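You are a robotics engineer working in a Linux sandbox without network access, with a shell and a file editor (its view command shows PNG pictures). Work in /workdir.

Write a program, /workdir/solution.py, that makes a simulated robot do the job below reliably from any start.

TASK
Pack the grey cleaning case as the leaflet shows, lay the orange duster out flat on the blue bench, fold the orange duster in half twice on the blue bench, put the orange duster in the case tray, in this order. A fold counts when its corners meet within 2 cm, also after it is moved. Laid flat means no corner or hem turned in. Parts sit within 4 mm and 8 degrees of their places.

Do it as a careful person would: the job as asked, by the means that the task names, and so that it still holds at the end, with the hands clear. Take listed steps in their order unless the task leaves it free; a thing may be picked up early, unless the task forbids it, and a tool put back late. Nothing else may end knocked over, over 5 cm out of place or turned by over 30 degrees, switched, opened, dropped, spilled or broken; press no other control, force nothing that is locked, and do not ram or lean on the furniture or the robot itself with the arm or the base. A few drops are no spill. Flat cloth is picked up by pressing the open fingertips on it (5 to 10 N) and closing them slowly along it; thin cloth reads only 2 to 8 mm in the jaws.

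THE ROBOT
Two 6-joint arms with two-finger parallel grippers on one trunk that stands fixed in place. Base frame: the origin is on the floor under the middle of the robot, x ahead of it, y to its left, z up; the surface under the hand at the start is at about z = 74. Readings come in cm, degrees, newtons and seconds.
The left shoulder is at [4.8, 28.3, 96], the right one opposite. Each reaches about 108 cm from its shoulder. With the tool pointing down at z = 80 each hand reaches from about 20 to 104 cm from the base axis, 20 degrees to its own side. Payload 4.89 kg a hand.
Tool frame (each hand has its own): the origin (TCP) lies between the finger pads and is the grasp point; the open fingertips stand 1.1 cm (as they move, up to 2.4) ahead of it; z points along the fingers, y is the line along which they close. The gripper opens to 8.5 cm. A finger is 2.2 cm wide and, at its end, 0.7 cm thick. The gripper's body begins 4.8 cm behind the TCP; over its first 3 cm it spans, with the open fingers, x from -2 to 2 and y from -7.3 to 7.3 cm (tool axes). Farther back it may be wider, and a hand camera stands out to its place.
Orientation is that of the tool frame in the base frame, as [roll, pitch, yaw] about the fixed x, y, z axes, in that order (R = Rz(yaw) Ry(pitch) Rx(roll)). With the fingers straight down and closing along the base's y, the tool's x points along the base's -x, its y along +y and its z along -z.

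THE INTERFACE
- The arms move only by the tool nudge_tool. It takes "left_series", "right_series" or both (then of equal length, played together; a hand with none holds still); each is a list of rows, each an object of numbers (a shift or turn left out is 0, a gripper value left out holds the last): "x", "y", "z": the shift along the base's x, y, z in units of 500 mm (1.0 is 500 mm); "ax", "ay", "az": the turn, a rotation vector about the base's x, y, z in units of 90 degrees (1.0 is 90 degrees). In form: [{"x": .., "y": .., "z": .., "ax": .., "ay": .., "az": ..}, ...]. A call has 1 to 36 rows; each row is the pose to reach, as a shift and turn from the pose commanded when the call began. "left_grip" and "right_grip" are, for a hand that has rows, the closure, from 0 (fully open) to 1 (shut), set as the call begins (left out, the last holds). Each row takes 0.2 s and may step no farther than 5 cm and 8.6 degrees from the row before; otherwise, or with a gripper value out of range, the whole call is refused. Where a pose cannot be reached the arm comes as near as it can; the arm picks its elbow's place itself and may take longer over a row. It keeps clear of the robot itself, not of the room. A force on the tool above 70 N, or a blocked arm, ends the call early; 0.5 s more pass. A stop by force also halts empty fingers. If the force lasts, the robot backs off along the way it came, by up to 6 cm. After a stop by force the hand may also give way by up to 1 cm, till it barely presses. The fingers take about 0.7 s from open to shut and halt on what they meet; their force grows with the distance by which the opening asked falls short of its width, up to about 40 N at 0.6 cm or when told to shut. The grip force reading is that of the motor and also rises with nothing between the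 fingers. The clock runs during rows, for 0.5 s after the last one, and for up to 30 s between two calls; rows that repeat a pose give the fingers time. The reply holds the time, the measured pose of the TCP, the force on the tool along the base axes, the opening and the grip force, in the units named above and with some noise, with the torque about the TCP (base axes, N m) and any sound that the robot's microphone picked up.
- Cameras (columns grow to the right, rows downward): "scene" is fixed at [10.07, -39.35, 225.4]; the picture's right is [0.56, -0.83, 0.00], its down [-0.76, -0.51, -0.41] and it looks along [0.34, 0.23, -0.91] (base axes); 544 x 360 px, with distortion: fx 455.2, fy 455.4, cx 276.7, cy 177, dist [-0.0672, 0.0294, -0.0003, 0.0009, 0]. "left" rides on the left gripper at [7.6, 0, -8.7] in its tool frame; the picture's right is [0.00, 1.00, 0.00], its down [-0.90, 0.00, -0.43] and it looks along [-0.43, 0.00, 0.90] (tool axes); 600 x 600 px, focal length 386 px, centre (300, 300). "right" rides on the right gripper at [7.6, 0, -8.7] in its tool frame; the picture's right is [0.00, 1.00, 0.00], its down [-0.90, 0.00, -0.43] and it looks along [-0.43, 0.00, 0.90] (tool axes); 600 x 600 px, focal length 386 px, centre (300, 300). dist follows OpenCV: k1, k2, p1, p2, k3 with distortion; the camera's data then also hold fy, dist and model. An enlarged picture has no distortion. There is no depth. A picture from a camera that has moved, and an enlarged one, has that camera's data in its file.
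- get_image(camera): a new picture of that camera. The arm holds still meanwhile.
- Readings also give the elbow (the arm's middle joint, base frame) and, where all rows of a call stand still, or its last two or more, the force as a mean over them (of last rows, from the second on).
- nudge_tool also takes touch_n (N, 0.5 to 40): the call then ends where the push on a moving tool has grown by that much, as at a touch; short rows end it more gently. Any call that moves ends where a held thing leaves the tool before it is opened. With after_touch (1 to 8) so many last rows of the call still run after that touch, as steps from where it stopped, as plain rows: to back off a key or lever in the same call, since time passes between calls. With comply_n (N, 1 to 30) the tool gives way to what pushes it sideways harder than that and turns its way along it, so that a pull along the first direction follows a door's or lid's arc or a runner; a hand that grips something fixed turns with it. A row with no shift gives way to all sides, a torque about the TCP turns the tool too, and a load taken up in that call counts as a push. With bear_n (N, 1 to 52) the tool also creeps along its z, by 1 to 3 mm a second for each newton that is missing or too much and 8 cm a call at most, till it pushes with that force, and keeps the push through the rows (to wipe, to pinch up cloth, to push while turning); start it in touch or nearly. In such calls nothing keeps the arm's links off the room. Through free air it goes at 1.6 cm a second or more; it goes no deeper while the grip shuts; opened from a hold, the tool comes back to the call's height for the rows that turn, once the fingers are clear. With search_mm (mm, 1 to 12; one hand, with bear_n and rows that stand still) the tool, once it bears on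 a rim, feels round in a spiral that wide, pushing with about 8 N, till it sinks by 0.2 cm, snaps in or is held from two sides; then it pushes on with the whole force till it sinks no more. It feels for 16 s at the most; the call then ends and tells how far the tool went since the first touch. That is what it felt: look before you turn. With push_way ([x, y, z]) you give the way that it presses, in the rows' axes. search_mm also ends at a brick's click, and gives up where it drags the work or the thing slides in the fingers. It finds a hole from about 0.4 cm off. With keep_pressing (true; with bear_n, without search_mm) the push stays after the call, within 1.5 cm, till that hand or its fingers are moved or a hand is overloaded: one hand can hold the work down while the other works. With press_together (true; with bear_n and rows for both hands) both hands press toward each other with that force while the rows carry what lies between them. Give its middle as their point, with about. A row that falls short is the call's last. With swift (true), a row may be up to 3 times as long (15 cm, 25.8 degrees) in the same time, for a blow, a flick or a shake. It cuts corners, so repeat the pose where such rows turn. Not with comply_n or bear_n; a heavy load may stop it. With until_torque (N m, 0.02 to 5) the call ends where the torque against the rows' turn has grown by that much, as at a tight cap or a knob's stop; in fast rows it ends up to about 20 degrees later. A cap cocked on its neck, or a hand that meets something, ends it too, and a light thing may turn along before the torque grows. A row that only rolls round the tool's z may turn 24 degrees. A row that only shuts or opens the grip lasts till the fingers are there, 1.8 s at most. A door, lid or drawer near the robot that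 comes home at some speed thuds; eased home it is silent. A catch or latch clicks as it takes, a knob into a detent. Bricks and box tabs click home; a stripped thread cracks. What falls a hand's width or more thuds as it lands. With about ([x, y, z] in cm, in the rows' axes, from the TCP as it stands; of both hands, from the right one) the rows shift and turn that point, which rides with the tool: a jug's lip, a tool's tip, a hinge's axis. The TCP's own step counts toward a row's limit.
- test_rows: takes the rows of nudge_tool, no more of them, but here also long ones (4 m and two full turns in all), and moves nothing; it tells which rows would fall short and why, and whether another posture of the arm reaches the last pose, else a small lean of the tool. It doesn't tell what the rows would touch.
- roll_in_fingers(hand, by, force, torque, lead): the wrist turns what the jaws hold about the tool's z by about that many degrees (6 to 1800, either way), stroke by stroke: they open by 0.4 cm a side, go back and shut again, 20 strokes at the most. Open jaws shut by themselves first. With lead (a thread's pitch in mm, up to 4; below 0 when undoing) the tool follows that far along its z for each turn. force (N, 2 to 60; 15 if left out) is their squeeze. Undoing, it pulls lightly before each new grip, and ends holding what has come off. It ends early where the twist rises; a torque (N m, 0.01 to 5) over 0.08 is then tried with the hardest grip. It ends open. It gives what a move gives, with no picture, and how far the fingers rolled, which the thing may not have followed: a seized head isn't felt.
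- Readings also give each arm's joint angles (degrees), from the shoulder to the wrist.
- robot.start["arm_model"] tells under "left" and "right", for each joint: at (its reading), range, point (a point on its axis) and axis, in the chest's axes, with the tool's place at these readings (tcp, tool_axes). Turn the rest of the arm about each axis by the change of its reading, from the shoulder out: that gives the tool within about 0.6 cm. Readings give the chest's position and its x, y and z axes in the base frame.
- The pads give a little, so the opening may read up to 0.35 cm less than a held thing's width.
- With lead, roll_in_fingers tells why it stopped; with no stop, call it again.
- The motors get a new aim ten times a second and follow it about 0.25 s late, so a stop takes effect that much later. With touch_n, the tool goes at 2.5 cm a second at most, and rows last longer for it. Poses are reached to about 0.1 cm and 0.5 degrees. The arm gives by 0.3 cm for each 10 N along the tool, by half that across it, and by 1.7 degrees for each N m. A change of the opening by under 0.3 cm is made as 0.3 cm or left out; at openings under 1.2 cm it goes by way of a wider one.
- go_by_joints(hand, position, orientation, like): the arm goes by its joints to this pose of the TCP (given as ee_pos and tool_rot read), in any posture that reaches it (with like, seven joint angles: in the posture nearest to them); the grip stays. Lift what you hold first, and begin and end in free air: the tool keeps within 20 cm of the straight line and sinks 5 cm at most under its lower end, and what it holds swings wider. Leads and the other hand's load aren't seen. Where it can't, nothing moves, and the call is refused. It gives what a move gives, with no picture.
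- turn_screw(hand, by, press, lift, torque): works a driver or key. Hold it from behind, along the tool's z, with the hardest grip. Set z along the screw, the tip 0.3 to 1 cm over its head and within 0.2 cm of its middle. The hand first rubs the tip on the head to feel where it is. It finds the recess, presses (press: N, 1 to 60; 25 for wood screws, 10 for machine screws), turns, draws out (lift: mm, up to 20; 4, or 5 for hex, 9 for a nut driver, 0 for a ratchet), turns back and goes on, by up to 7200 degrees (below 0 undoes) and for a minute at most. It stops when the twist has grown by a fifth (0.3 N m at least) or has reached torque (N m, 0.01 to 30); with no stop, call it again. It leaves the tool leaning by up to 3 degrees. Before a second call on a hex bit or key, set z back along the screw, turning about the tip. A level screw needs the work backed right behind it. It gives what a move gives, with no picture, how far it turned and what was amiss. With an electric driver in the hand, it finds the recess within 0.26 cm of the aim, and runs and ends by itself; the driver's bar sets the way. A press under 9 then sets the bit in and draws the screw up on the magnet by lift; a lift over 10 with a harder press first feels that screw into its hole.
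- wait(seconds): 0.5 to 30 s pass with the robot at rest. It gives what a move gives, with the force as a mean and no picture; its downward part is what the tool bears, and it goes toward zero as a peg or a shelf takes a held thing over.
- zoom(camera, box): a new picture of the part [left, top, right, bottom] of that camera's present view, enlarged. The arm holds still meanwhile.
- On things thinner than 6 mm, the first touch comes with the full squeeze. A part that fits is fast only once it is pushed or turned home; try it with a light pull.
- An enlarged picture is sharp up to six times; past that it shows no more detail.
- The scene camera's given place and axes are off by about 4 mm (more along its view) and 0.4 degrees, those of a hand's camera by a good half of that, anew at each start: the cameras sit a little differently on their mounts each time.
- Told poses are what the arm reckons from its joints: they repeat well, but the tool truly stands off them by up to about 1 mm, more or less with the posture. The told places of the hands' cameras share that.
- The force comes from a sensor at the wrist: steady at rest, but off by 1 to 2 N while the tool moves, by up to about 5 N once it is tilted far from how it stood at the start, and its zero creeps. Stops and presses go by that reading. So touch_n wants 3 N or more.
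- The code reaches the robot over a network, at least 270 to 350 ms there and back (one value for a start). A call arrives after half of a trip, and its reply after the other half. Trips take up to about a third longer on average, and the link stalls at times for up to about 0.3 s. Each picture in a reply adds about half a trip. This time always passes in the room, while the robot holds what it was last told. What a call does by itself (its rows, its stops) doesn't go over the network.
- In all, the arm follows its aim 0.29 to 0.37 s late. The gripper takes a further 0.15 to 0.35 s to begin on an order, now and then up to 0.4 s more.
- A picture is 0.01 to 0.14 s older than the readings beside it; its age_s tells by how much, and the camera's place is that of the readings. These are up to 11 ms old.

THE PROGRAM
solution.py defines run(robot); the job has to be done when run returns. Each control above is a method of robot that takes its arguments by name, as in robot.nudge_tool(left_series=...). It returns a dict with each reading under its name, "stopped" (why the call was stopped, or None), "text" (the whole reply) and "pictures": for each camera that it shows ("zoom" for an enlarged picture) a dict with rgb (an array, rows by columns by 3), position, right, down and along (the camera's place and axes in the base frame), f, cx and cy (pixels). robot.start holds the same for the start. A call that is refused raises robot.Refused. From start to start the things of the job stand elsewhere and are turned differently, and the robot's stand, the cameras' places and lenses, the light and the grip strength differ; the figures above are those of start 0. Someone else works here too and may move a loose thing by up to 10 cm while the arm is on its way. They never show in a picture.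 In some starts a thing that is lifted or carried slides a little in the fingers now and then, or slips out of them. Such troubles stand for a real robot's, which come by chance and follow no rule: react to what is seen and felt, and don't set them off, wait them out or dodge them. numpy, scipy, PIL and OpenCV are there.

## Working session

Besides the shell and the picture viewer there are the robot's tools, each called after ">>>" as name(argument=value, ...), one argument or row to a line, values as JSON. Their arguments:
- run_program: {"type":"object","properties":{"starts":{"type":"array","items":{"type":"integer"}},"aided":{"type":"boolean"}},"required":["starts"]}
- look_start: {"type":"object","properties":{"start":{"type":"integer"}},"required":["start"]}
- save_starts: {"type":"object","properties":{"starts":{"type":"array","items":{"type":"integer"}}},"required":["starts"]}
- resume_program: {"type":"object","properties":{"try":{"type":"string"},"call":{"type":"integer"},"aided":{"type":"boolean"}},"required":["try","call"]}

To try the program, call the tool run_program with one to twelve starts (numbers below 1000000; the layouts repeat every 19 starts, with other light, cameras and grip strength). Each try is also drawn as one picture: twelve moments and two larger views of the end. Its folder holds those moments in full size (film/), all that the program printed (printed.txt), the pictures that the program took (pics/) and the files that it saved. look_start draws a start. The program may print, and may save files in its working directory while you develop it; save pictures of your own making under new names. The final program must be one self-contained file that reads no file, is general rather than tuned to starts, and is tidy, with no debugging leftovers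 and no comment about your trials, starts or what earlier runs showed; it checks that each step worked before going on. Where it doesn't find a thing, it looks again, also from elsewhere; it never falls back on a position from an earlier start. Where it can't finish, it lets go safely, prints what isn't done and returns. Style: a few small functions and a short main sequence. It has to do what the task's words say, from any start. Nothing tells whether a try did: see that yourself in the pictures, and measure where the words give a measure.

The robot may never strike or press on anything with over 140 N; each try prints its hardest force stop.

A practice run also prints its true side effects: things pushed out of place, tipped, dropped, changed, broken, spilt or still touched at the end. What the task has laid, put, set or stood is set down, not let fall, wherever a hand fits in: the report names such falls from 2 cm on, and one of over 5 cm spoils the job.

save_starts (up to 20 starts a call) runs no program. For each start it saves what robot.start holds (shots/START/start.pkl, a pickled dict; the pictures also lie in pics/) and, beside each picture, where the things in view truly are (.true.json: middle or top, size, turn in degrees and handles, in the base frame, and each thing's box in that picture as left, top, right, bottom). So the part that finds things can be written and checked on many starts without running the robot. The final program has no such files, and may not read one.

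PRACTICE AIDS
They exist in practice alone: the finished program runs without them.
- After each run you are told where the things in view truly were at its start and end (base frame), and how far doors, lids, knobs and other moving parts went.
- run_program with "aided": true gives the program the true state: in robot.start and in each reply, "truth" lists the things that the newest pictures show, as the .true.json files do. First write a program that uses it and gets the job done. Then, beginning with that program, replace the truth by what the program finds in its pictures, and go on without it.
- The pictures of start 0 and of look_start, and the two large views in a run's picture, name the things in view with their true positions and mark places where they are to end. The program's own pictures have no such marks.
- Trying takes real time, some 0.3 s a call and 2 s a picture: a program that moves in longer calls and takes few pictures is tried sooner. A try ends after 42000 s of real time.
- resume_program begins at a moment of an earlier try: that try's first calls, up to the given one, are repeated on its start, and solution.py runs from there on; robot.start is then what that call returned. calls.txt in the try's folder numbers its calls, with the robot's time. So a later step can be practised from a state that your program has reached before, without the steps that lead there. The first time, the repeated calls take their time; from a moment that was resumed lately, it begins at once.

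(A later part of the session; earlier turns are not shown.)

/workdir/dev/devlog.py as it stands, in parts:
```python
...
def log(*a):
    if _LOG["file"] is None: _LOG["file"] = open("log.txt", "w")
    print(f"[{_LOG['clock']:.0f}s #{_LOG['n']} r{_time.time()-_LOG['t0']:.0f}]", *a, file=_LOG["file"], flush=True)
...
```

>>> run_program(
  starts=[47,0,39,55,56,41,50,43,49,44,46,40],
  aided=true,
)

```text
start 47: the program ran to its end; ended at 1467 s after 594 calls; force stops 0; side effects: none; picture: runs/072_start47/film.png
truly, at the start (base frame, cm): contact cleaner can middle [37.2, 42.9, 80.2], turned -151.0 degrees; swab tube middle [47.2, 30.1, 78.4], turned 97.0 degrees; polish jar middle [48.7, -7.9, 76.7], turned -124.0 degrees; dusting brush middle [36.8, 19.3, 74.8], turned -76.0 degrees; spirit bottle middle [40.2, 3.6, 78.1], turned 159.0 degrees; dial oil vial middle [36.3, -4.8, 77.9], turned -75.0 degrees; orange duster middle [63.4, 23.4, 75.8], its own corners [[58.0, 24.2, 74.1], [58.5, 13.0, 74.3], [62.9, 25.0, 76.2], [71.5, 34.2, 74.2]], 26% lying open; blue bench top [64.8, -8.5, 74.0], turned -90.0 degrees; case tray top [44.7, -39.0, 74.4], turned -90.0 degrees; leaflet middle [79.0, -42.1, 87.3], turned -78.0 degrees; grey cleaning case middle [48.3, -39.0, 75.8], turned -90.0 degrees
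truly, at the end (base frame, cm): contact cleaner can middle [58.6, -29.4, 80.8], turned -150.0 degrees; swab tube middle [58.6, -33.9, 79.0], turned 124.0 degrees; polish jar middle [58.7, -38.3, 77.4], turned -124.0 degrees; dusting brush middle [58.5, -42.3, 80.7], turned -90.0 degrees; spirit bottle middle [58.6, -45.9, 78.7], turned 159.0 degrees; dial oil vial middle [58.7, -49.5, 78.5], turned -76.0 degrees; orange duster middle [46.6, 10.1, 74.6], its own corners [[59.8, 19.3, 74.1], [36.1, 22.3, 74.4], [33.1, -2.3, 74.6], [60.1, -3.8, 74.1]], 72% lying open; blue bench top [64.8, -8.5, 74.0], turned -90.0 degrees; case tray top [44.7, -39.0, 74.4], turned -90.0 degrees; grey cleaning case middle [48.3, -39.0, 75.8], turned -90.0 degrees
not done: the duster does not lie flat

start 0: the program ran to its end; ended at 1439 s after 561 calls; force stops 1, the hardest at 72 N; side effects: none; picture: runs/072_start0/film.png
truly, at the start (base frame, cm): contact cleaner can middle [36.7, 38.3, 80.2], turned 99.0 degrees; swab tube middle [36.3, 12.9, 78.4], turned 127.0 degrees; polish jar middle [40.7, -2.4, 76.7], turned -133.0 degrees; dusting brush middle [48.4, 22.5, 74.8], turned -128.0 degrees; spirit bottle middle [43.9, 13.0, 78.1], turned -72.0 degrees; dial oil vial middle [49.8, -7.9, 77.9], turned -105.0 degrees; orange duster middle [60.5, 20.9, 75.8], its own corners [[56.3, 20.9, 74.1], [57.4, 9.4, 74.7], [54.6, 17.8, 76.2], [69.0, 28.7, 74.1]], 22% lying open; blue bench top [69.8, -13.5, 74.0], turned -90.0 degrees; case tray top [49.7, -44.0, 74.4], turned -90.0 degrees; grey cleaning case middle [53.3, -44.0, 75.8], turned -90.0 degrees; leaflet middle [87.8, -42.9, 87.3], turned -101.0 degrees
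truly, at the end (base frame, cm): contact cleaner can middle [64.6, -35.8, 80.8], turned -162.0 degrees; swab tube middle [64.2, -40.4, 79.0], turned 164.0 degrees; polish jar middle [63.7, -44.7, 77.4], turned -129.0 degrees; dusting brush middle [63.4, -48.6, 80.7], turned -95.0 degrees; spirit bottle middle [63.0, -52.2, 78.7], turned -81.0 degrees; dial oil vial middle [62.8, -55.9, 78.5], turned -111.0 degrees; orange duster middle [60.8, 16.4, 74.7], its own corners [[56.5, 30.2, 74.2], [51.8, 13.7, 75.3], [68.0, -2.3, 75.0], [48.4, 17.1, 74.1]], 45% lying open; blue bench top [69.8, -13.5, 74.0], turned -90.0 degrees; case tray top [49.9, -44.1, 74.4], turned -96.0 degrees
not done: the duster does not lie flat

start 39: the program ran to its end; ended at 1492 s after 582 calls; force stops 0; side effects: none; picture: runs/072_start39/film.png
truly, at the start (base frame, cm): contact cleaner can middle [49.5, 24.0, 80.2], turned -93.0 degrees; swab tube middle [60.4, 14.9, 78.4], turned -42.0 degrees; polish jar middle [41.0, 25.6, 76.7], turned 8.0 degrees; dusting brush middle [50.6, 35.9, 74.8], turned -91.0 degrees; spirit bottle middle [42.7, 39.6, 78.1], turned -165.0 degrees; dial oil vial middle [40.6, 17.8, 77.9], turned -119.0 degrees; orange duster middle [66.6, 31.3, 76.0], its own corners [[61.9, 30.1, 74.1], [69.9, 23.9, 74.1], [62.1, 25.6, 79.4], [71.8, 44.1, 74.3]], 24% lying open; blue bench top [69.8, 1.5, 74.0], turned -90.0 degrees; case tray top [49.7, -29.0, 74.4], turned -90.0 degrees; leaflet middle [86.7, -23.3, 87.3], turned -72.0 degrees; grey cleaning case middle [53.3, -29.0, 75.8], turned -90.0 degrees
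truly, at the end (base frame, cm): contact cleaner can middle [63.6, -19.5, 80.8], turned -123.0 degrees; swab tube middle [63.6, -24.0, 79.0], turned -43.0 degrees; polish jar middle [63.5, -28.3, 77.4], turned 9.0 degrees; dusting brush middle [63.6, -32.4, 80.7], turned -90.0 degrees; spirit bottle middle [63.6, -36.0, 78.7], turned -167.0 degrees; dial oil vial middle [63.6, -39.6, 78.5], turned -119.0 degrees; orange duster middle [48.6, -27.0, 74.8], its own corners [[41.4, -20.0, 75.6], [43.0, -19.7, 74.5], [42.8, -19.5, 74.7], [41.6, -19.7, 74.8]], 27% lying open; blue bench top [69.8, 1.5, 74.0], turned -90.0 degrees; case tray top [49.7, -29.0, 74.4], turned -90.0 degrees; grey cleaning case middle [53.3, -29.0, 75.8], turned -90.0 degrees; leaflet middle [86.7, -23.3, 87.3], turned -72.0 degrees
not done: the duster does not lie flat

start 55: the program ran to its end; ended at 1357 s after 535 calls; force stops 0; side effects: none; picture: runs/072_start55/film.png
truly, at the start (base frame, cm): contact cleaner can middle [51.4, 42.6, 80.2], turned 162.0 degrees; swab tube middle [37.9, 1.3, 78.4], turned -147.0 degrees; polish jar middle [46.6, 19.4, 76.7], turned -84.0 degrees; dusting brush middle [54.4, 27.5, 74.8], turned -80.0 degrees; spirit bottle middle [44.6, 4.9, 78.1], turned 101.0 degrees; dial oil vial middle [54.9, 9.5, 77.9], turned -126.0 degrees; orange duster middle [67.5, 29.3, 76.2], its own corners [[62.0, 29.3, 74.1], [65.4, 18.4, 74.7], [67.1, 25.5, 83.3], [72.6, 41.9, 74.4]], 25% lying open; blue bench top [69.8, -3.5, 74.0], turned -90.0 degrees; case tray top [49.7, -34.0, 74.4], turned -90.0 degrees; grey cleaning case middle [53.3, -34.0, 75.8], turned -90.0 degrees; leaflet middle [89.5, -29.0, 87.3], turned -79.0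 degrees
truly, at the end (base frame, cm): contact cleaner can middle [63.6, -24.4, 80.8], turned 178.0 degrees; swab tube middle [63.6, -28.9, 79.0], turned -132.0 degrees; polish jar middle [63.6, -33.3, 77.4], turned -69.0 degrees; dusting brush middle [63.7, -37.4, 80.7], turned -90.0 degrees; spirit bottle middle [63.7, -40.9, 78.7], turned 101.0 degrees; dial oil vial middle [63.7, -44.6, 78.5], turned -126.0 degrees; orange duster middle [49.2, 10.8, 74.5], its own corners [[48.4, 27.6, 75.4], [60.6, 20.5, 76.0], [54.9, -5.9, 74.1], [47.6, 2.5, 74.1]], 60% lying open; blue bench top [69.8, -3.5, 74.0], turned -90.0 degrees; case tray top [49.7, -34.0, 74.4], turned -90.0 degrees; grey cleaning case middle [53.3, -34.0, 75.8], turned -90.0 degrees
not done: the duster does not lie flat

start 56: the program ran to its end; ended at 1438 s after 534 calls; force stops 0; side effects: none; picture: runs/072_start56/film.png
truly, at the start (base frame, cm): contact cleaner can middle [43.2, 17.2, 80.2], turned 118.0 degrees; swab tube middle [55.5, -3.7, 78.4], turned 75.0 degrees; polish jar middle [41.9, 35.9, 76.7], turned -101.0 degrees; dusting brush middle [50.9, 19.4, 74.8], turned -103.0 degrees; spirit bottle middle [57.9, 43.1, 78.1], turned -32.0 degrees; dial oil vial middle [37.3, 9.4, 77.9], turned -91.0 degrees; orange duster middle [63.3, 24.7, 75.8], its own corners [[58.3, 23.8, 74.1], [63.0, 14.6, 74.1], [57.4, 20.9, 77.7], [69.8, 35.4, 74.2]], 22% lying open; blue bench top [69.8, -8.5, 74.0], turned -90.0 degrees; case tray top [49.7, -39.0, 74.4], turned -90.0 degrees; grey cleaning case middle [53.3, -39.0, 75.8], turned -90.0 degrees
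truly, at the end (base frame, cm): contact cleaner can middle [63.6, -29.5, 80.8], turned 178.0 degrees; swab tube middle [63.6, -33.9, 79.0], turned 75.0 degrees; polish jar middle [63.7, -38.3, 77.4], turned 4.0 degrees; dusting brush middle [63.6, -42.4, 80.7], turned -90.0 degrees; spirit bottle middle [63.7, -45.9, 78.7], turned -33.0 degrees; dial oil vial middle [63.6, -49.5, 78.5], turned -92.0 degrees; orange duster middle [53.2, 13.0, 74.8], its own corners [[47.5, 14.5, 74.2], [47.1, 15.4, 74.1], [48.0, -0.9, 74.7], [48.2, -0.4, 74.4]], 38% lying open; blue bench top [69.8, -8.5, 74.0], turned -90.0 degrees; case tray top [49.7, -39.0, 74.4], turned -90.0 degrees
not done: the duster does not lie flat

start 41: the program ran to its end; ended at 1324 s after 500 calls; force stops 0; side effects: none; picture: runs/072_start41/film.png
truly, at the start (base frame, cm): contact cleaner can middle [49.1, 33.6, 80.2], turned -89.0 degrees; polish jar middle [57.0, 7.4, 76.7], turned 74.0 degrees; dusting brush middle [56.8, 24.8, 74.8], turned -117.0 degrees; spirit bottle middle [50.3, 40.6, 78.1], turned 8.0 degrees; dial oil vial middle [51.6, 16.1, 77.9], turned -91.0 degrees; orange duster middle [69.6, 23.5, 76.1], its own corners [[65.3, 21.4, 74.1], [71.4, 15.5, 74.1], [63.8, 23.5, 74.7], [72.0, 34.9, 74.1]], 23% lying open; blue bench top [74.8, -3.5, 74.0], turned -90.0 degrees; case tray top [54.7, -34.0, 74.4], turned -90.0 degrees; grey cleaning case middle [58.3, -34.0, 75.8], turned -90.0 degrees; leaflet middle [87.1, -38.9, 87.3], turned -87.0 degrees
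truly, at the end (base frame, cm): orange duster middle [44.0, 15.5, 71.0], its own corners [[54.9, 30.8, 74.1], [55.7, 1.5, 74.1], [38.9, 0.6, 61.6], [39.2, 28.5, 61.7]], 57% lying open; blue bench top [74.8, -3.5, 74.0], turned -90.0 degrees; case tray top [54.6, -33.3, 74.4], turned -90.0 degrees
not done: the duster does not lie flat

start 50: the program ran to its end; ended at 1382 s after 540 calls; force stops 0; side effects: none; picture: runs/072_start50/film.png
truly, at the start (base frame, cm): contact cleaner can middle [47.6, 28.6, 80.2], turned -111.0 degrees; swab tube middle [51.7, -6.5, 78.4], turned -96.0 degrees; polish jar middle [45.8, 35.6, 76.7], turned -15.0 degrees; dusting brush middle [54.3, 17.8, 74.8], turned -72.0 degrees; spirit bottle middle [45.6, 21.8, 78.1], turned -71.0 degrees; dial oil vial middle [47.2, -2.9, 77.9], turned -64.0 degrees; orange duster middle [66.0, 17.6, 76.0], its own corners [[61.3, 14.5, 74.1], [70.3, 9.8, 74.1], [62.1, 13.2, 79.9], [66.9, 32.0, 74.2]], 22% lying open; blue bench top [74.8, -8.5, 74.0], turned -90.0 degrees; case tray top [54.7, -39.0, 74.4], turned -90.0 degrees; grey cleaning case middle [58.3, -39.0, 75.8], turned -90.0 degrees
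truly, at the end (base frame, cm): contact cleaner can middle [68.6, -29.4, 80.8], turned -125.0 degrees; swab tube middle [68.5, -33.9, 79.0], turned -97.0 degrees; polish jar middle [68.5, -38.3, 77.4], turned 105.0 degrees; dusting brush middle [68.5, -42.3, 80.7], turned -90.0 degrees; spirit bottle middle [68.6, -45.9, 78.7], turned -71.0 degrees; dial oil vial middle [68.5, -49.6, 78.5], turned -65.0 degrees; orange duster middle [45.0, 9.4, 71.6], its own corners [[40.7, 23.6, 62.6], [38.7, -3.9, 62.8], [56.8, -5.3, 74.1], [56.7, 23.6, 74.3]], 61% lying open; blue bench top [74.8, -8.5, 74.0], turned -90.0 degrees; case tray top [54.7, -39.0, 74.4], turned -90.0 degrees
not done: the duster does not lie flat

start 43: the program ran to its end; ended at 1466 s after 573 calls; force stops 0; side effects: none; picture: runs/072_start43/film.png
truly, at the start (base frame, cm): contact cleaner can middle [65.4, 51.2, 80.2], turned 158.0 degrees; swab tube middle [65.3, 19.1, 78.4], turned 90.0 degrees; polish jar middle [48.8, 25.1, 76.7], turned 86.0 degrees; dusting brush middle [54.9, 38.2, 74.8], turned -110.0 degrees; spirit bottle middle [63.1, 9.5, 78.1], turned -180.0 degrees; dial oil vial middle [65.3, 24.9, 77.9], turned -127.0 degrees; orange duster middle [72.8, 34.3, 76.2], its own corners [[67.3, 34.0, 74.1], [72.2, 23.7, 74.1], [67.5, 34.7, 78.0], [78.5, 45.2, 74.1]], 20% lying open; blue bench top [79.8, 1.5, 74.0], turned -90.0 degrees; case tray top [59.7, -29.0, 74.4], turned -90.0 degrees; grey cleaning case middle [63.3, -29.0, 75.8], turned -90.0 degrees
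truly, at the end (base frame, cm): contact cleaner can middle [73.7, -18.9, 80.8], turned 161.0 degrees; dusting brush middle [73.7, -31.8, 80.7], turned -90.0 degrees; spirit bottle middle [73.7, -35.5, 78.7], turned 180.0 degrees; dial oil vial middle [73.7, -39.2, 78.5], turned -118.0 degrees; orange duster middle [60.2, 18.9, 74.7], its own corners [[50.6, 32.3, 74.3], [52.4, 8.1, 76.1], [76.3, 10.4, 74.1], [56.9, 31.5, 76.4]], 54% lying open; blue bench top [79.8, 1.5, 74.0], turned -90.0 degrees; case tray top [59.7, -28.6, 74.4], turned -90.0 degrees; grey cleaning case middle [63.3, -28.6, 75.8], turned -90.0 degrees
not done: the duster does not lie flat

start 49: the program ran to its end; ended at 1371 s after 520 calls; force stops 0; side effects: none; picture: runs/072_start49/film.png
truly, at the start (base frame, cm): contact cleaner can middle [53.3, 28.5, 80.2], turned 115.0 degrees; swab tube middle [57.6, -3.9, 78.4], turned -156.0 degrees; polish jar middle [53.9, 8.9, 76.7], turned 18.0 degrees; dusting brush middle [62.6, 19.9, 74.8], turned -67.0 degrees; spirit bottle middle [69.9, 38.0, 78.1], turned 137.0 degrees; dial oil vial middle [56.1, -8.8, 77.9], turned -98.0 degrees; orange duster middle [75.5, 21.9, 76.3], its own corners [[70.4, 20.7, 74.1], [76.4, 11.8, 74.1], [75.9, 14.3, 79.2], [80.3, 35.0, 74.1]], 22% lying open; blue bench top [79.8, -13.5, 74.0], turned -90.0 degrees; case tray top [59.7, -44.0, 74.4], turned -90.0 degrees; grey cleaning case middle [63.3, -44.0, 75.8], turned -90.0 degrees; leaflet middle [94.7, -38.6, 87.3], turned -78.0 degrees
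truly, at the end (base frame, cm): contact cleaner can middle [73.7, -34.3, 80.8], turned 70.0 degrees; swab tube middle [73.6, -39.0, 79.0], turned -155.0 degrees; polish jar middle [73.6, -43.3, 77.4], turned 18.0 degrees; dusting brush middle [73.6, -47.4, 80.7], turned -90.0 degrees; spirit bottle middle [73.7, -50.9, 78.7], turned 137.0 degrees; dial oil vial middle [73.6, -54.5, 78.5], turned -99.0 degrees; orange duster middle [65.2, 8.4, 74.9], its own corners [[61.5, 26.6, 74.1], [65.3, 4.2, 74.1], [68.7, -8.1, 74.1], [74.9, 6.0, 75.0]], 43% lying open; blue bench top [79.8, -13.5, 74.0], turned -90.0 degrees; case tray top [59.7, -44.0, 74.4], turned -90.0 degrees
not done: the duster does not lie flat

start 44: the program ran to its end; ended at 1602 s after 642 calls; force stops 0; side effects: none; picture: runs/072_start44/film.png
truly, at the start (base frame, cm): contact cleaner can middle [70.4, 41.8, 80.2], turned 47.0 degrees; swab tube middle [66.6, 11.9, 78.4], turned 165.0 degrees; polish jar middle [56.5, 39.6, 76.7], turned -58.0 degrees; dusting brush middle [69.3, 27.7, 74.8], turned -85.0 degrees; spirit bottle middle [58.3, 20.2, 78.1], turned -130.0 degrees; dial oil vial middle [63.1, 1.7, 77.9], turned -122.0 degrees; orange duster middle [79.5, 34.2, 76.2], its own corners [[73.8, 33.9, 74.1], [78.8, 23.9, 74.1], [74.2, 30.8, 76.8], [86.4, 45.2, 74.1]], 23% lying open; blue bench top [84.8, -3.5, 74.0], turned -90.0 degrees; case tray top [64.7, -34.0, 74.4], turned -90.0 degrees; grey cleaning case middle [68.3, -34.0, 75.8], turned -90.0 degrees; leaflet middle [99.9, -34.1, 87.3], turned -96.0 degrees
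truly, at the end (base frame, cm): contact cleaner can middle [78.5, -24.3, 80.8], turned 50.0 degrees; swab tube middle [78.5, -28.9, 79.0], turned 168.0 degrees; polish jar middle [78.5, -33.3, 77.4], turned -97.0 degrees; dusting brush middle [78.6, -37.3, 80.7], turned -90.0 degrees; spirit bottle middle [78.5, -40.8, 78.7], turned -128.0 degrees; dial oil vial middle [78.6, -44.6, 78.5], turned -100.0 degrees; orange duster middle [63.7, -32.4, 74.8], its own corners [[56.5, -25.4, 74.8], [58.0, -24.3, 74.7], [58.2, -24.5, 74.5], [56.7, -26.4, 75.7]], 27% lying open; blue bench top [84.8, -3.5, 74.0], turned -90.0 degrees; case tray top [64.7, -34.0, 74.4], turned -90.0 degrees; grey cleaning case middle [68.3, -34.0, 75.8], turned -90.0 degrees; leaflet middle [99.9, -34.1, 87.3], turned -96.0 degrees
not done: the duster does not lie flat

start 46: the program ran to its end; ended at 1465 s after 567 calls; force stops 0; side effects: none; picture: runs/072_start46/film.png
truly, at the start (base frame, cm): contact cleaner can middle [57.0, 30.1, 80.2], turned 4.0 degrees; swab tube middle [57.6, 1.8, 78.4], turned -130.0 degrees; polish jar middle [56.9, 40.9, 76.7], turned 18.0 degrees; dusting brush middle [65.6, 30.0, 74.8], turned -78.0 degrees; spirit bottle middle [71.0, 39.5, 78.1], turned 9.0 degrees; dial oil vial middle [58.2, -4.0, 77.9], turned -83.0 degrees; orange duster middle [79.9, 22.9, 75.6], its own corners [[75.7, 23.4, 74.1], [78.6, 13.8, 74.1], [72.0, 23.4, 74.1], [89.0, 33.4, 74.1]], 23% lying open; blue bench top [84.8, -8.5, 74.0], turned -90.0 degrees; case tray top [64.7, -39.0, 74.4], turned -90.0 degrees; grey cleaning case middle [68.3, -39.0, 75.8], turned -90.0 degrees; leaflet middle [97.4, -34.2, 87.3], turned -89.0 degrees
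truly, at the end (base frame, cm): contact cleaner can middle [78.7, -29.3, 80.8], turned 46.0 degrees; swab tube middle [78.7, -33.9, 79.0], turned -129.0 degrees; polish jar middle [78.7, -38.3, 77.4], turned 17.0 degrees; dusting brush middle [78.7, -42.4, 80.7], turned -90.0 degrees; spirit bottle middle [78.7, -45.9, 78.7], turned 10.0 degrees; dial oil vial middle [78.7, -49.5, 78.5], turned -83.0 degrees; orange duster middle [57.7, 11.7, 73.8], its own corners [[49.6, -3.8, 68.1], [71.0, 0.3, 76.2], [69.6, 27.7, 74.7], [51.6, 22.6, 74.9]], 79% lying open; blue bench top [84.8, -8.5, 74.0], turned -90.0 degrees; case tray top [64.7, -39.0, 74.4], turned -90.0 degrees
not done: the duster does not lie flat

start 40: the program ran to its end; ended at 1320 s after 519 calls; force stops 0; side effects: none; picture: runs/072_start40/film.png
truly, at the start (base frame, cm): contact cleaner can middle [41.8, 33.7, 80.2], turned -60.0 degrees; swab tube middle [52.1, 53.0, 78.4], turned 15.0 degrees; polish jar middle [61.9, 11.4, 76.7], turned 29.0 degrees; dusting brush middle [47.6, 27.3, 74.8], turned -87.0 degrees; spirit bottle middle [54.4, 41.4, 78.1], turned -16.0 degrees; dial oil vial middle [40.9, 16.1, 77.9], turned -107.0 degrees; orange duster middle [67.4, 33.2, 76.5], its own corners [[62.6, 30.2, 74.1], [68.0, 20.8, 74.1], [62.4, 31.6, 79.4], [72.1, 44.1, 74.1]], 20% lying open; blue bench top [69.8, 1.5, 74.0], turned -90.0 degrees; case tray top [49.7, -29.0, 74.4], turned -90.0 degrees; grey cleaning case middle [53.3, -29.0, 75.8], turned -90.0 degrees; leaflet middle [85.0, -32.8, 87.3], turned -89.0 degrees
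truly, at the end (base frame, cm): contact cleaner can middle [63.6, -19.3, 80.8], turned -105.0 degrees; swab tube middle [63.7, -23.9, 79.0], turned 13.0 degrees; polish jar middle [63.7, -28.3, 77.4], turned 30.0 degrees; dusting brush middle [63.6, -32.4, 80.7], turned -90.0 degrees; spirit bottle middle [63.7, -35.8, 78.7], turned -15.0 degrees; dial oil vial middle [63.6, -39.5, 78.5], turned -106.0 degrees; orange duster middle [50.3, 22.2, 75.1], its own corners [[55.7, 23.1, 75.0], [55.7, 8.5, 74.1], [39.9, 9.9, 75.7], [48.3, 25.1, 75.2]], 42% lying open; blue bench top [69.8, 1.5, 74.0], turned -90.0 degrees; case tray top [49.7, -29.0, 74.4], turned -90.0 degrees
not done: the duster does not lie flat
```

```bash
cd /workdir; cat > /tmp/seq.py <<'E'
import sys,re,glob
for run in sorted(glob.glob(f'/workdir/runs/{sys.argv[1]}_*')):
    out=[]
    for l in open(run+'/log.txt'):
        n=re.search(r'#(\d+)',l)[1]; b=l.split('] ',1)[1]
        if b.startswith('duster'):
            m=re.search(r"'open', ([\d.]+)",b); out.append(str(round(100*float(m[1]))) if m else str(round(float(b.split()[1])/8.47)))
        elif b.startswith('hem') and len(b.split())>4: out.append('h')
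        elif b.startswith('draw'): out.append('d')
        elif b.startswith('smooth'): out.append('s')
        elif b.startswith('VARIANT'): out.append('\n   ['+','.join(re.findall(r': ([^,}]+)',b))+']')
        elif b.startswith('REC'):
            p=b.split()
            if p[2]=='flat': out.append(f'<flat#{n}>')
            else: out[-1]=f'{p[2]}:{p[3]}'
        elif b.startswith('FAILED'): out.append('F('+b[12:34].strip()+')#'+n)
        elif b.startswith('STOP'): out.append('S#'+n)
        elif b.startswith('pinched'):
            g=re.findall(r"\], ([\d.]+),",b)
            if any(float(x)<0.135 for x in g): out.append('x')
    print(run.split('start')[1],' '.join(out))
E
cp /tmp/seq.py dev/helpers/; python3 /tmp/seq.py 072
```

```text
0 S#54 F(polish jar did not get)#54 
   [6.2,-1.2] 22 d 33 d 44 h 63 h 74 h 76 h 62 100 s 100 <flat#241> one:0.6 turned:0.5 two:1.6 slid:1.6 bent:1.6 tray:1.9 patted:1.8 
   [4.0,-0.5] 27 d 62 h 91 h 82 100 s 100 <flat#387> one:6.8 turned:6.6 two:6.6 slid:6.6 bent:6.6 tray:7.8 patted:8.2 
   [6.2,-1.2] 30 d S#479 F(duster slipped out of)#479 29 d S#486 F(hands do not get to th)#486 29 d 30 d 28 d 39 h 35 d 42 h
39 
   [6.2,-1.2] 24 d 42 h x S#157 x x F(fingers did not pick u)#163 42 h x x 76 h 64 98 h 78 h 62 99 s 99 <flat#262> one:0.9 turned:1.1 two:1.1 slid:1.1 bent:1.1 tray:1.1 patted:1.1 
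   [4.0,-0.5] 26 d x 49 h 46 h 41 h 49 h 44 d 50 h 75 h 84 h 80 99 s 100 <flat#497> one:1.0 turned:1.0 two:1.7 slid:1.7 bent:1.6 tray:1.9 patted:2.0 
   [6.2,-1.2]
40 F(left hand missed the d)#83 
   [4.0,-0.5] 20 d 44 h x 50 h 76 h 84 h x 85 h 80 h 72 h 82 99 h 83 h 72 h 77 100 s 100 <flat#369> one:0.6 turned:0.5 F(hands do not get to th)#397 
   [6.2,-1.2] 50 52 h 47 h 41 h S#443 x x x F(fingers did not pick u)#453 42 d 37 h 29 d 33 d x 33 d
41 S#73 F(dusting brush did not)#73 S#108 F(spirit bottle did not)#108 
   [4.0,-0.5] 23 d 37 h x 54 h 85 h 90 h 80 99 s 100 <flat#244> one:0.9 turned:1.2 two:2.1 slid:2.2 bent:2.2 tray:2.6 patted:2.5 
   [6.2,-1.2] 27 d 45 h 42 h 43 h 37 d 33 d 33 d 30 d 32 d 29 d 42 h 63 h 79 h 75 h
43 S#50 F(swab tube did not get)#50 S#103 F(dusting brush slipped)#103 F(dusting brush is not w)#114 F(left hand missed the d)#128 S#182 F(dial oil vial did not)#182 
   [6.2,-1.2] 20 d 41 h x x x F(fingers did not pick u)#236 41 h x 47 h 42 h x x x F(fingers did not pick u)#284 43 h 38 d 59 h 54 h 79 h x 82 h 52 99 98 s 98 <flat#407> one:0.5 S#428 S#430 turned:0.5 two:1.5 slid:1.6 bent:1.4 tray:1.6 patted:1.5 
   [4.0,-0.5] 26 d 50 h 46 h 41 h 47 h 57 h
44 S#33 F(contact cleaner can di)#33 F(contact cleaner can sl)#44 S#45 S#97 F(polish jar did not get)#97 S#157 F(spirit bottle did not)#157 S#185 F(dial oil vial did not)#185 
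   [4.0,-0.5] 23 d 30 d 67 h 81 h 77 100 s 100 <flat#303> one:0.6 turned:0.7 two:1.4 slid:1.4 bent:1.6 tray:7.0 patted:7.0 
   [6.2,-1.2] 25 d x 43 h 48 h x x x F(fingers did not pick u)#431 48 h 67 h 74 h 74 h 70 h 74 h 57 100 100 s 100 <flat#558> one:0.4 turned:0.8 two:2.5 slid:2.6 bent:2.7 tray:2.7 patted:2.7 
   [4.0,-0.5]
46 F(contact cleaner can sl)#21 
   [6.2,-1.2] 23 d 45 h x x 76 h 62 100 s 100 <flat#234> one:0.5 turned:1.6 two:1.7 slid:1.8 bent:1.5 tray:1.6 patted:1.5 
   [4.0,-0.5] 26 d 29 d 31 d 42 h x 34 d x 60 h 45 h x 40 h d 50 h 37 h x 87 h 74 97 s 98 h 94 h 79 84 h 89 h 87 h
47 S#50 F(swab tube did not get)#50 S#94 F(dusting brush did not)#94 S#105 F(dusting brush slipped)#105 
   [6.2,-1.2] 26 d 37 h 66 h 74 h 58 99 98 s 99 <flat#262> one:0.9 turned:0.9 two:1.8 slid:2.0 F(duster's corners are n)#313 
   [4.0,-0.5] 27 d 51 h 45 h 38 h 37 d 48 h 65 h 84 h 76 100 s 100 <flat#457> one:1.3 turned:1.3 two:2.6 slid:4.3 bent:4.2 tray:4.2 patted:4.2 
   [6.2,-1.2] 33 h 43 h 52 h
49 
   [6.2,-1.2] 22 d x 56 h 45 h 44 h x x x F(fingers did not pick u)#192 43 d 42 h x 34 d 40 h d x 45 h x 43 h 53 h 66 h 67 h 72 h 69 93 h 74 h 57 98 97 s 99 <flat#419> one:1.7 turned:1.8 two:1.6 slid:1.3 bent:1.5 tray:7.3 patted:7.4 
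   [4.0,-0.5] 26 d
50 
   [4.0,-0.5] 22 d 29 d 46 h 42 h x x x F(fingers did not pick u)#172 43 h 39 d 54 h 78 h 76 99 s 99 h 84 100 s 99 h 82 99 s 100 <flat#318> one:1.2 turned:1.2 two:2.4 slid:2.5 bent:2.6 tray:7.0 patted:7.0 
   [6.2,-1.2] 25 d x 37 h 31 d 35 h 32 d 37 h x x 45 h x 53 h 74 h 80 h
55 F(left hand missed the d)#83 
   [4.0,-0.5] 25 d 37 h 36 h x x x F(fingers did not pick u)#188 36 d 46 h x 45 h x 44 h x 67 h 85 h 78 h 76 100 s 99 h 89 h 82 100 s 100 <flat#366> one:2.0 turned:2.0 two:1.6 slid:1.7 bent:1.6 tray:1.9 patted:1.9 
   [6.2,-1.2] 27 d x 43 h 36 h 28 d 41 h 42 h
56 
   [6.2,-1.2] 22 d 50 h F(hands do not get to th)#155 50 h 49 h 65 h F(hands do not get to th)#191 65 h 58 h 59 h 76 h 58 97 s 97 <flat#277> one:0.6 turned:0.6 two:2.2 slid:2.2 bent:2.2 tray:2.4 patted:2.4 
   [4.0,-0.5] 26 d 45 h 91 h 84 h 80 99 s 99 <flat#437> one:0.8 turned:0.8 two:2.7 slid:2.7 bent:2.5 tray:2.6 patted:2.6 
   [6.2,-1.2] 27 d x
```

```bash
cd /workdir; ls; ls dev; wc -l dev/*.py; cat dev/mk.sh; ls /tmp/*.py /tmp/*.sh
```

```text
__pycache__
dev
pics
runs
shots
solution.py
start0
view
base.py
cm.py
cyc.py
data.py
devlog.py
exp1.py
exp2.py
geo.py
helpers
main_pack.py
mk.sh
mont.py
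offline.py
old_along.txt
old_along2.txt
old_clamp.txt
old_crease.txt
old_edge1.txt
old_edge2.txt
old_laying.txt
old_laying2.txt
old_laying3.txt
old_p3.txt
old_p3_c10.txt
old_p3_c8.txt
old_p4.txt
old_p4_c10a.txt
old_p4_c10b.txt
old_p4_c8.txt
old_p4_c9a.txt
old_p4b.txt
old_scoop.txt
old_sweep.txt
old_sweep2.txt
p0_core.py
p1_see.py
p2_pack.py
p3_cloth.py
p4_fold.py
table.py
v.py
x1.py
x10.py
x11.py
x12.py
x13.py
x2.py
x3.py
x4.py
x5.py
x6.py
x7.py
x8.py
x9.py
    58 dev/base.py
    29 dev/cm.py
    25 dev/cyc.py
    18 dev/data.py
    69 dev/devlog.py
    21 dev/exp1.py
    31 dev/exp2.py
    15 dev/geo.py
     9 dev/main_pack.py
    12 dev/mont.py
    20 dev/offline.py
   298 dev/p0_core.py
   364 dev/p1_see.py
   370 dev/p2_pack.py
   377 dev/p3_cloth.py
   151 dev/p4_fold.py
     6 dev/table.py
     1 dev/v.py
    89 dev/x1.py
    19 dev/x10.py
    26 dev/x11.py
    12 dev/x12.py
    30 dev/x13.py
    10 dev/x2.py
     7 dev/x3.py
    31 dev/x4.py
    25 dev/x5.py
    10 dev/x6.py
    13 dev/x7.py
     6 dev/x8.py
    21 dev/x9.py
  2173 total
#!/bin/bash
cd /workdir/dev; cat p0_core.py p1_see.py p2_pack.py p3_cloth.py p4_fold.py devlog.py "$@" > ../solution.py; python3 -m py_compile ../solution.py && wc -l ../solution.py
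/tmp/cl.sh
/tmp/col.py
/tmp/cp.py
/tmp/fl.sh
/tmp/gf.py
/tmp/lg.sh
/tmp/p.py
/tmp/pics.sh
/tmp/prof.py
/tmp/rch.py
/tmp/rd.py
/tmp/recpics.py
/tmp/res.sh
/tmp/seq.py
/tmp/t1.py
/tmp/t2.py
/tmp/t3.py
/tmp/t4.py
/tmp/t5.py
/tmp/t6.py
/tmp/t7.py
/tmp/t8.py
/tmp/t9.py
/tmp/table.py
/tmp/wall.py
/tmp/wb.py
```

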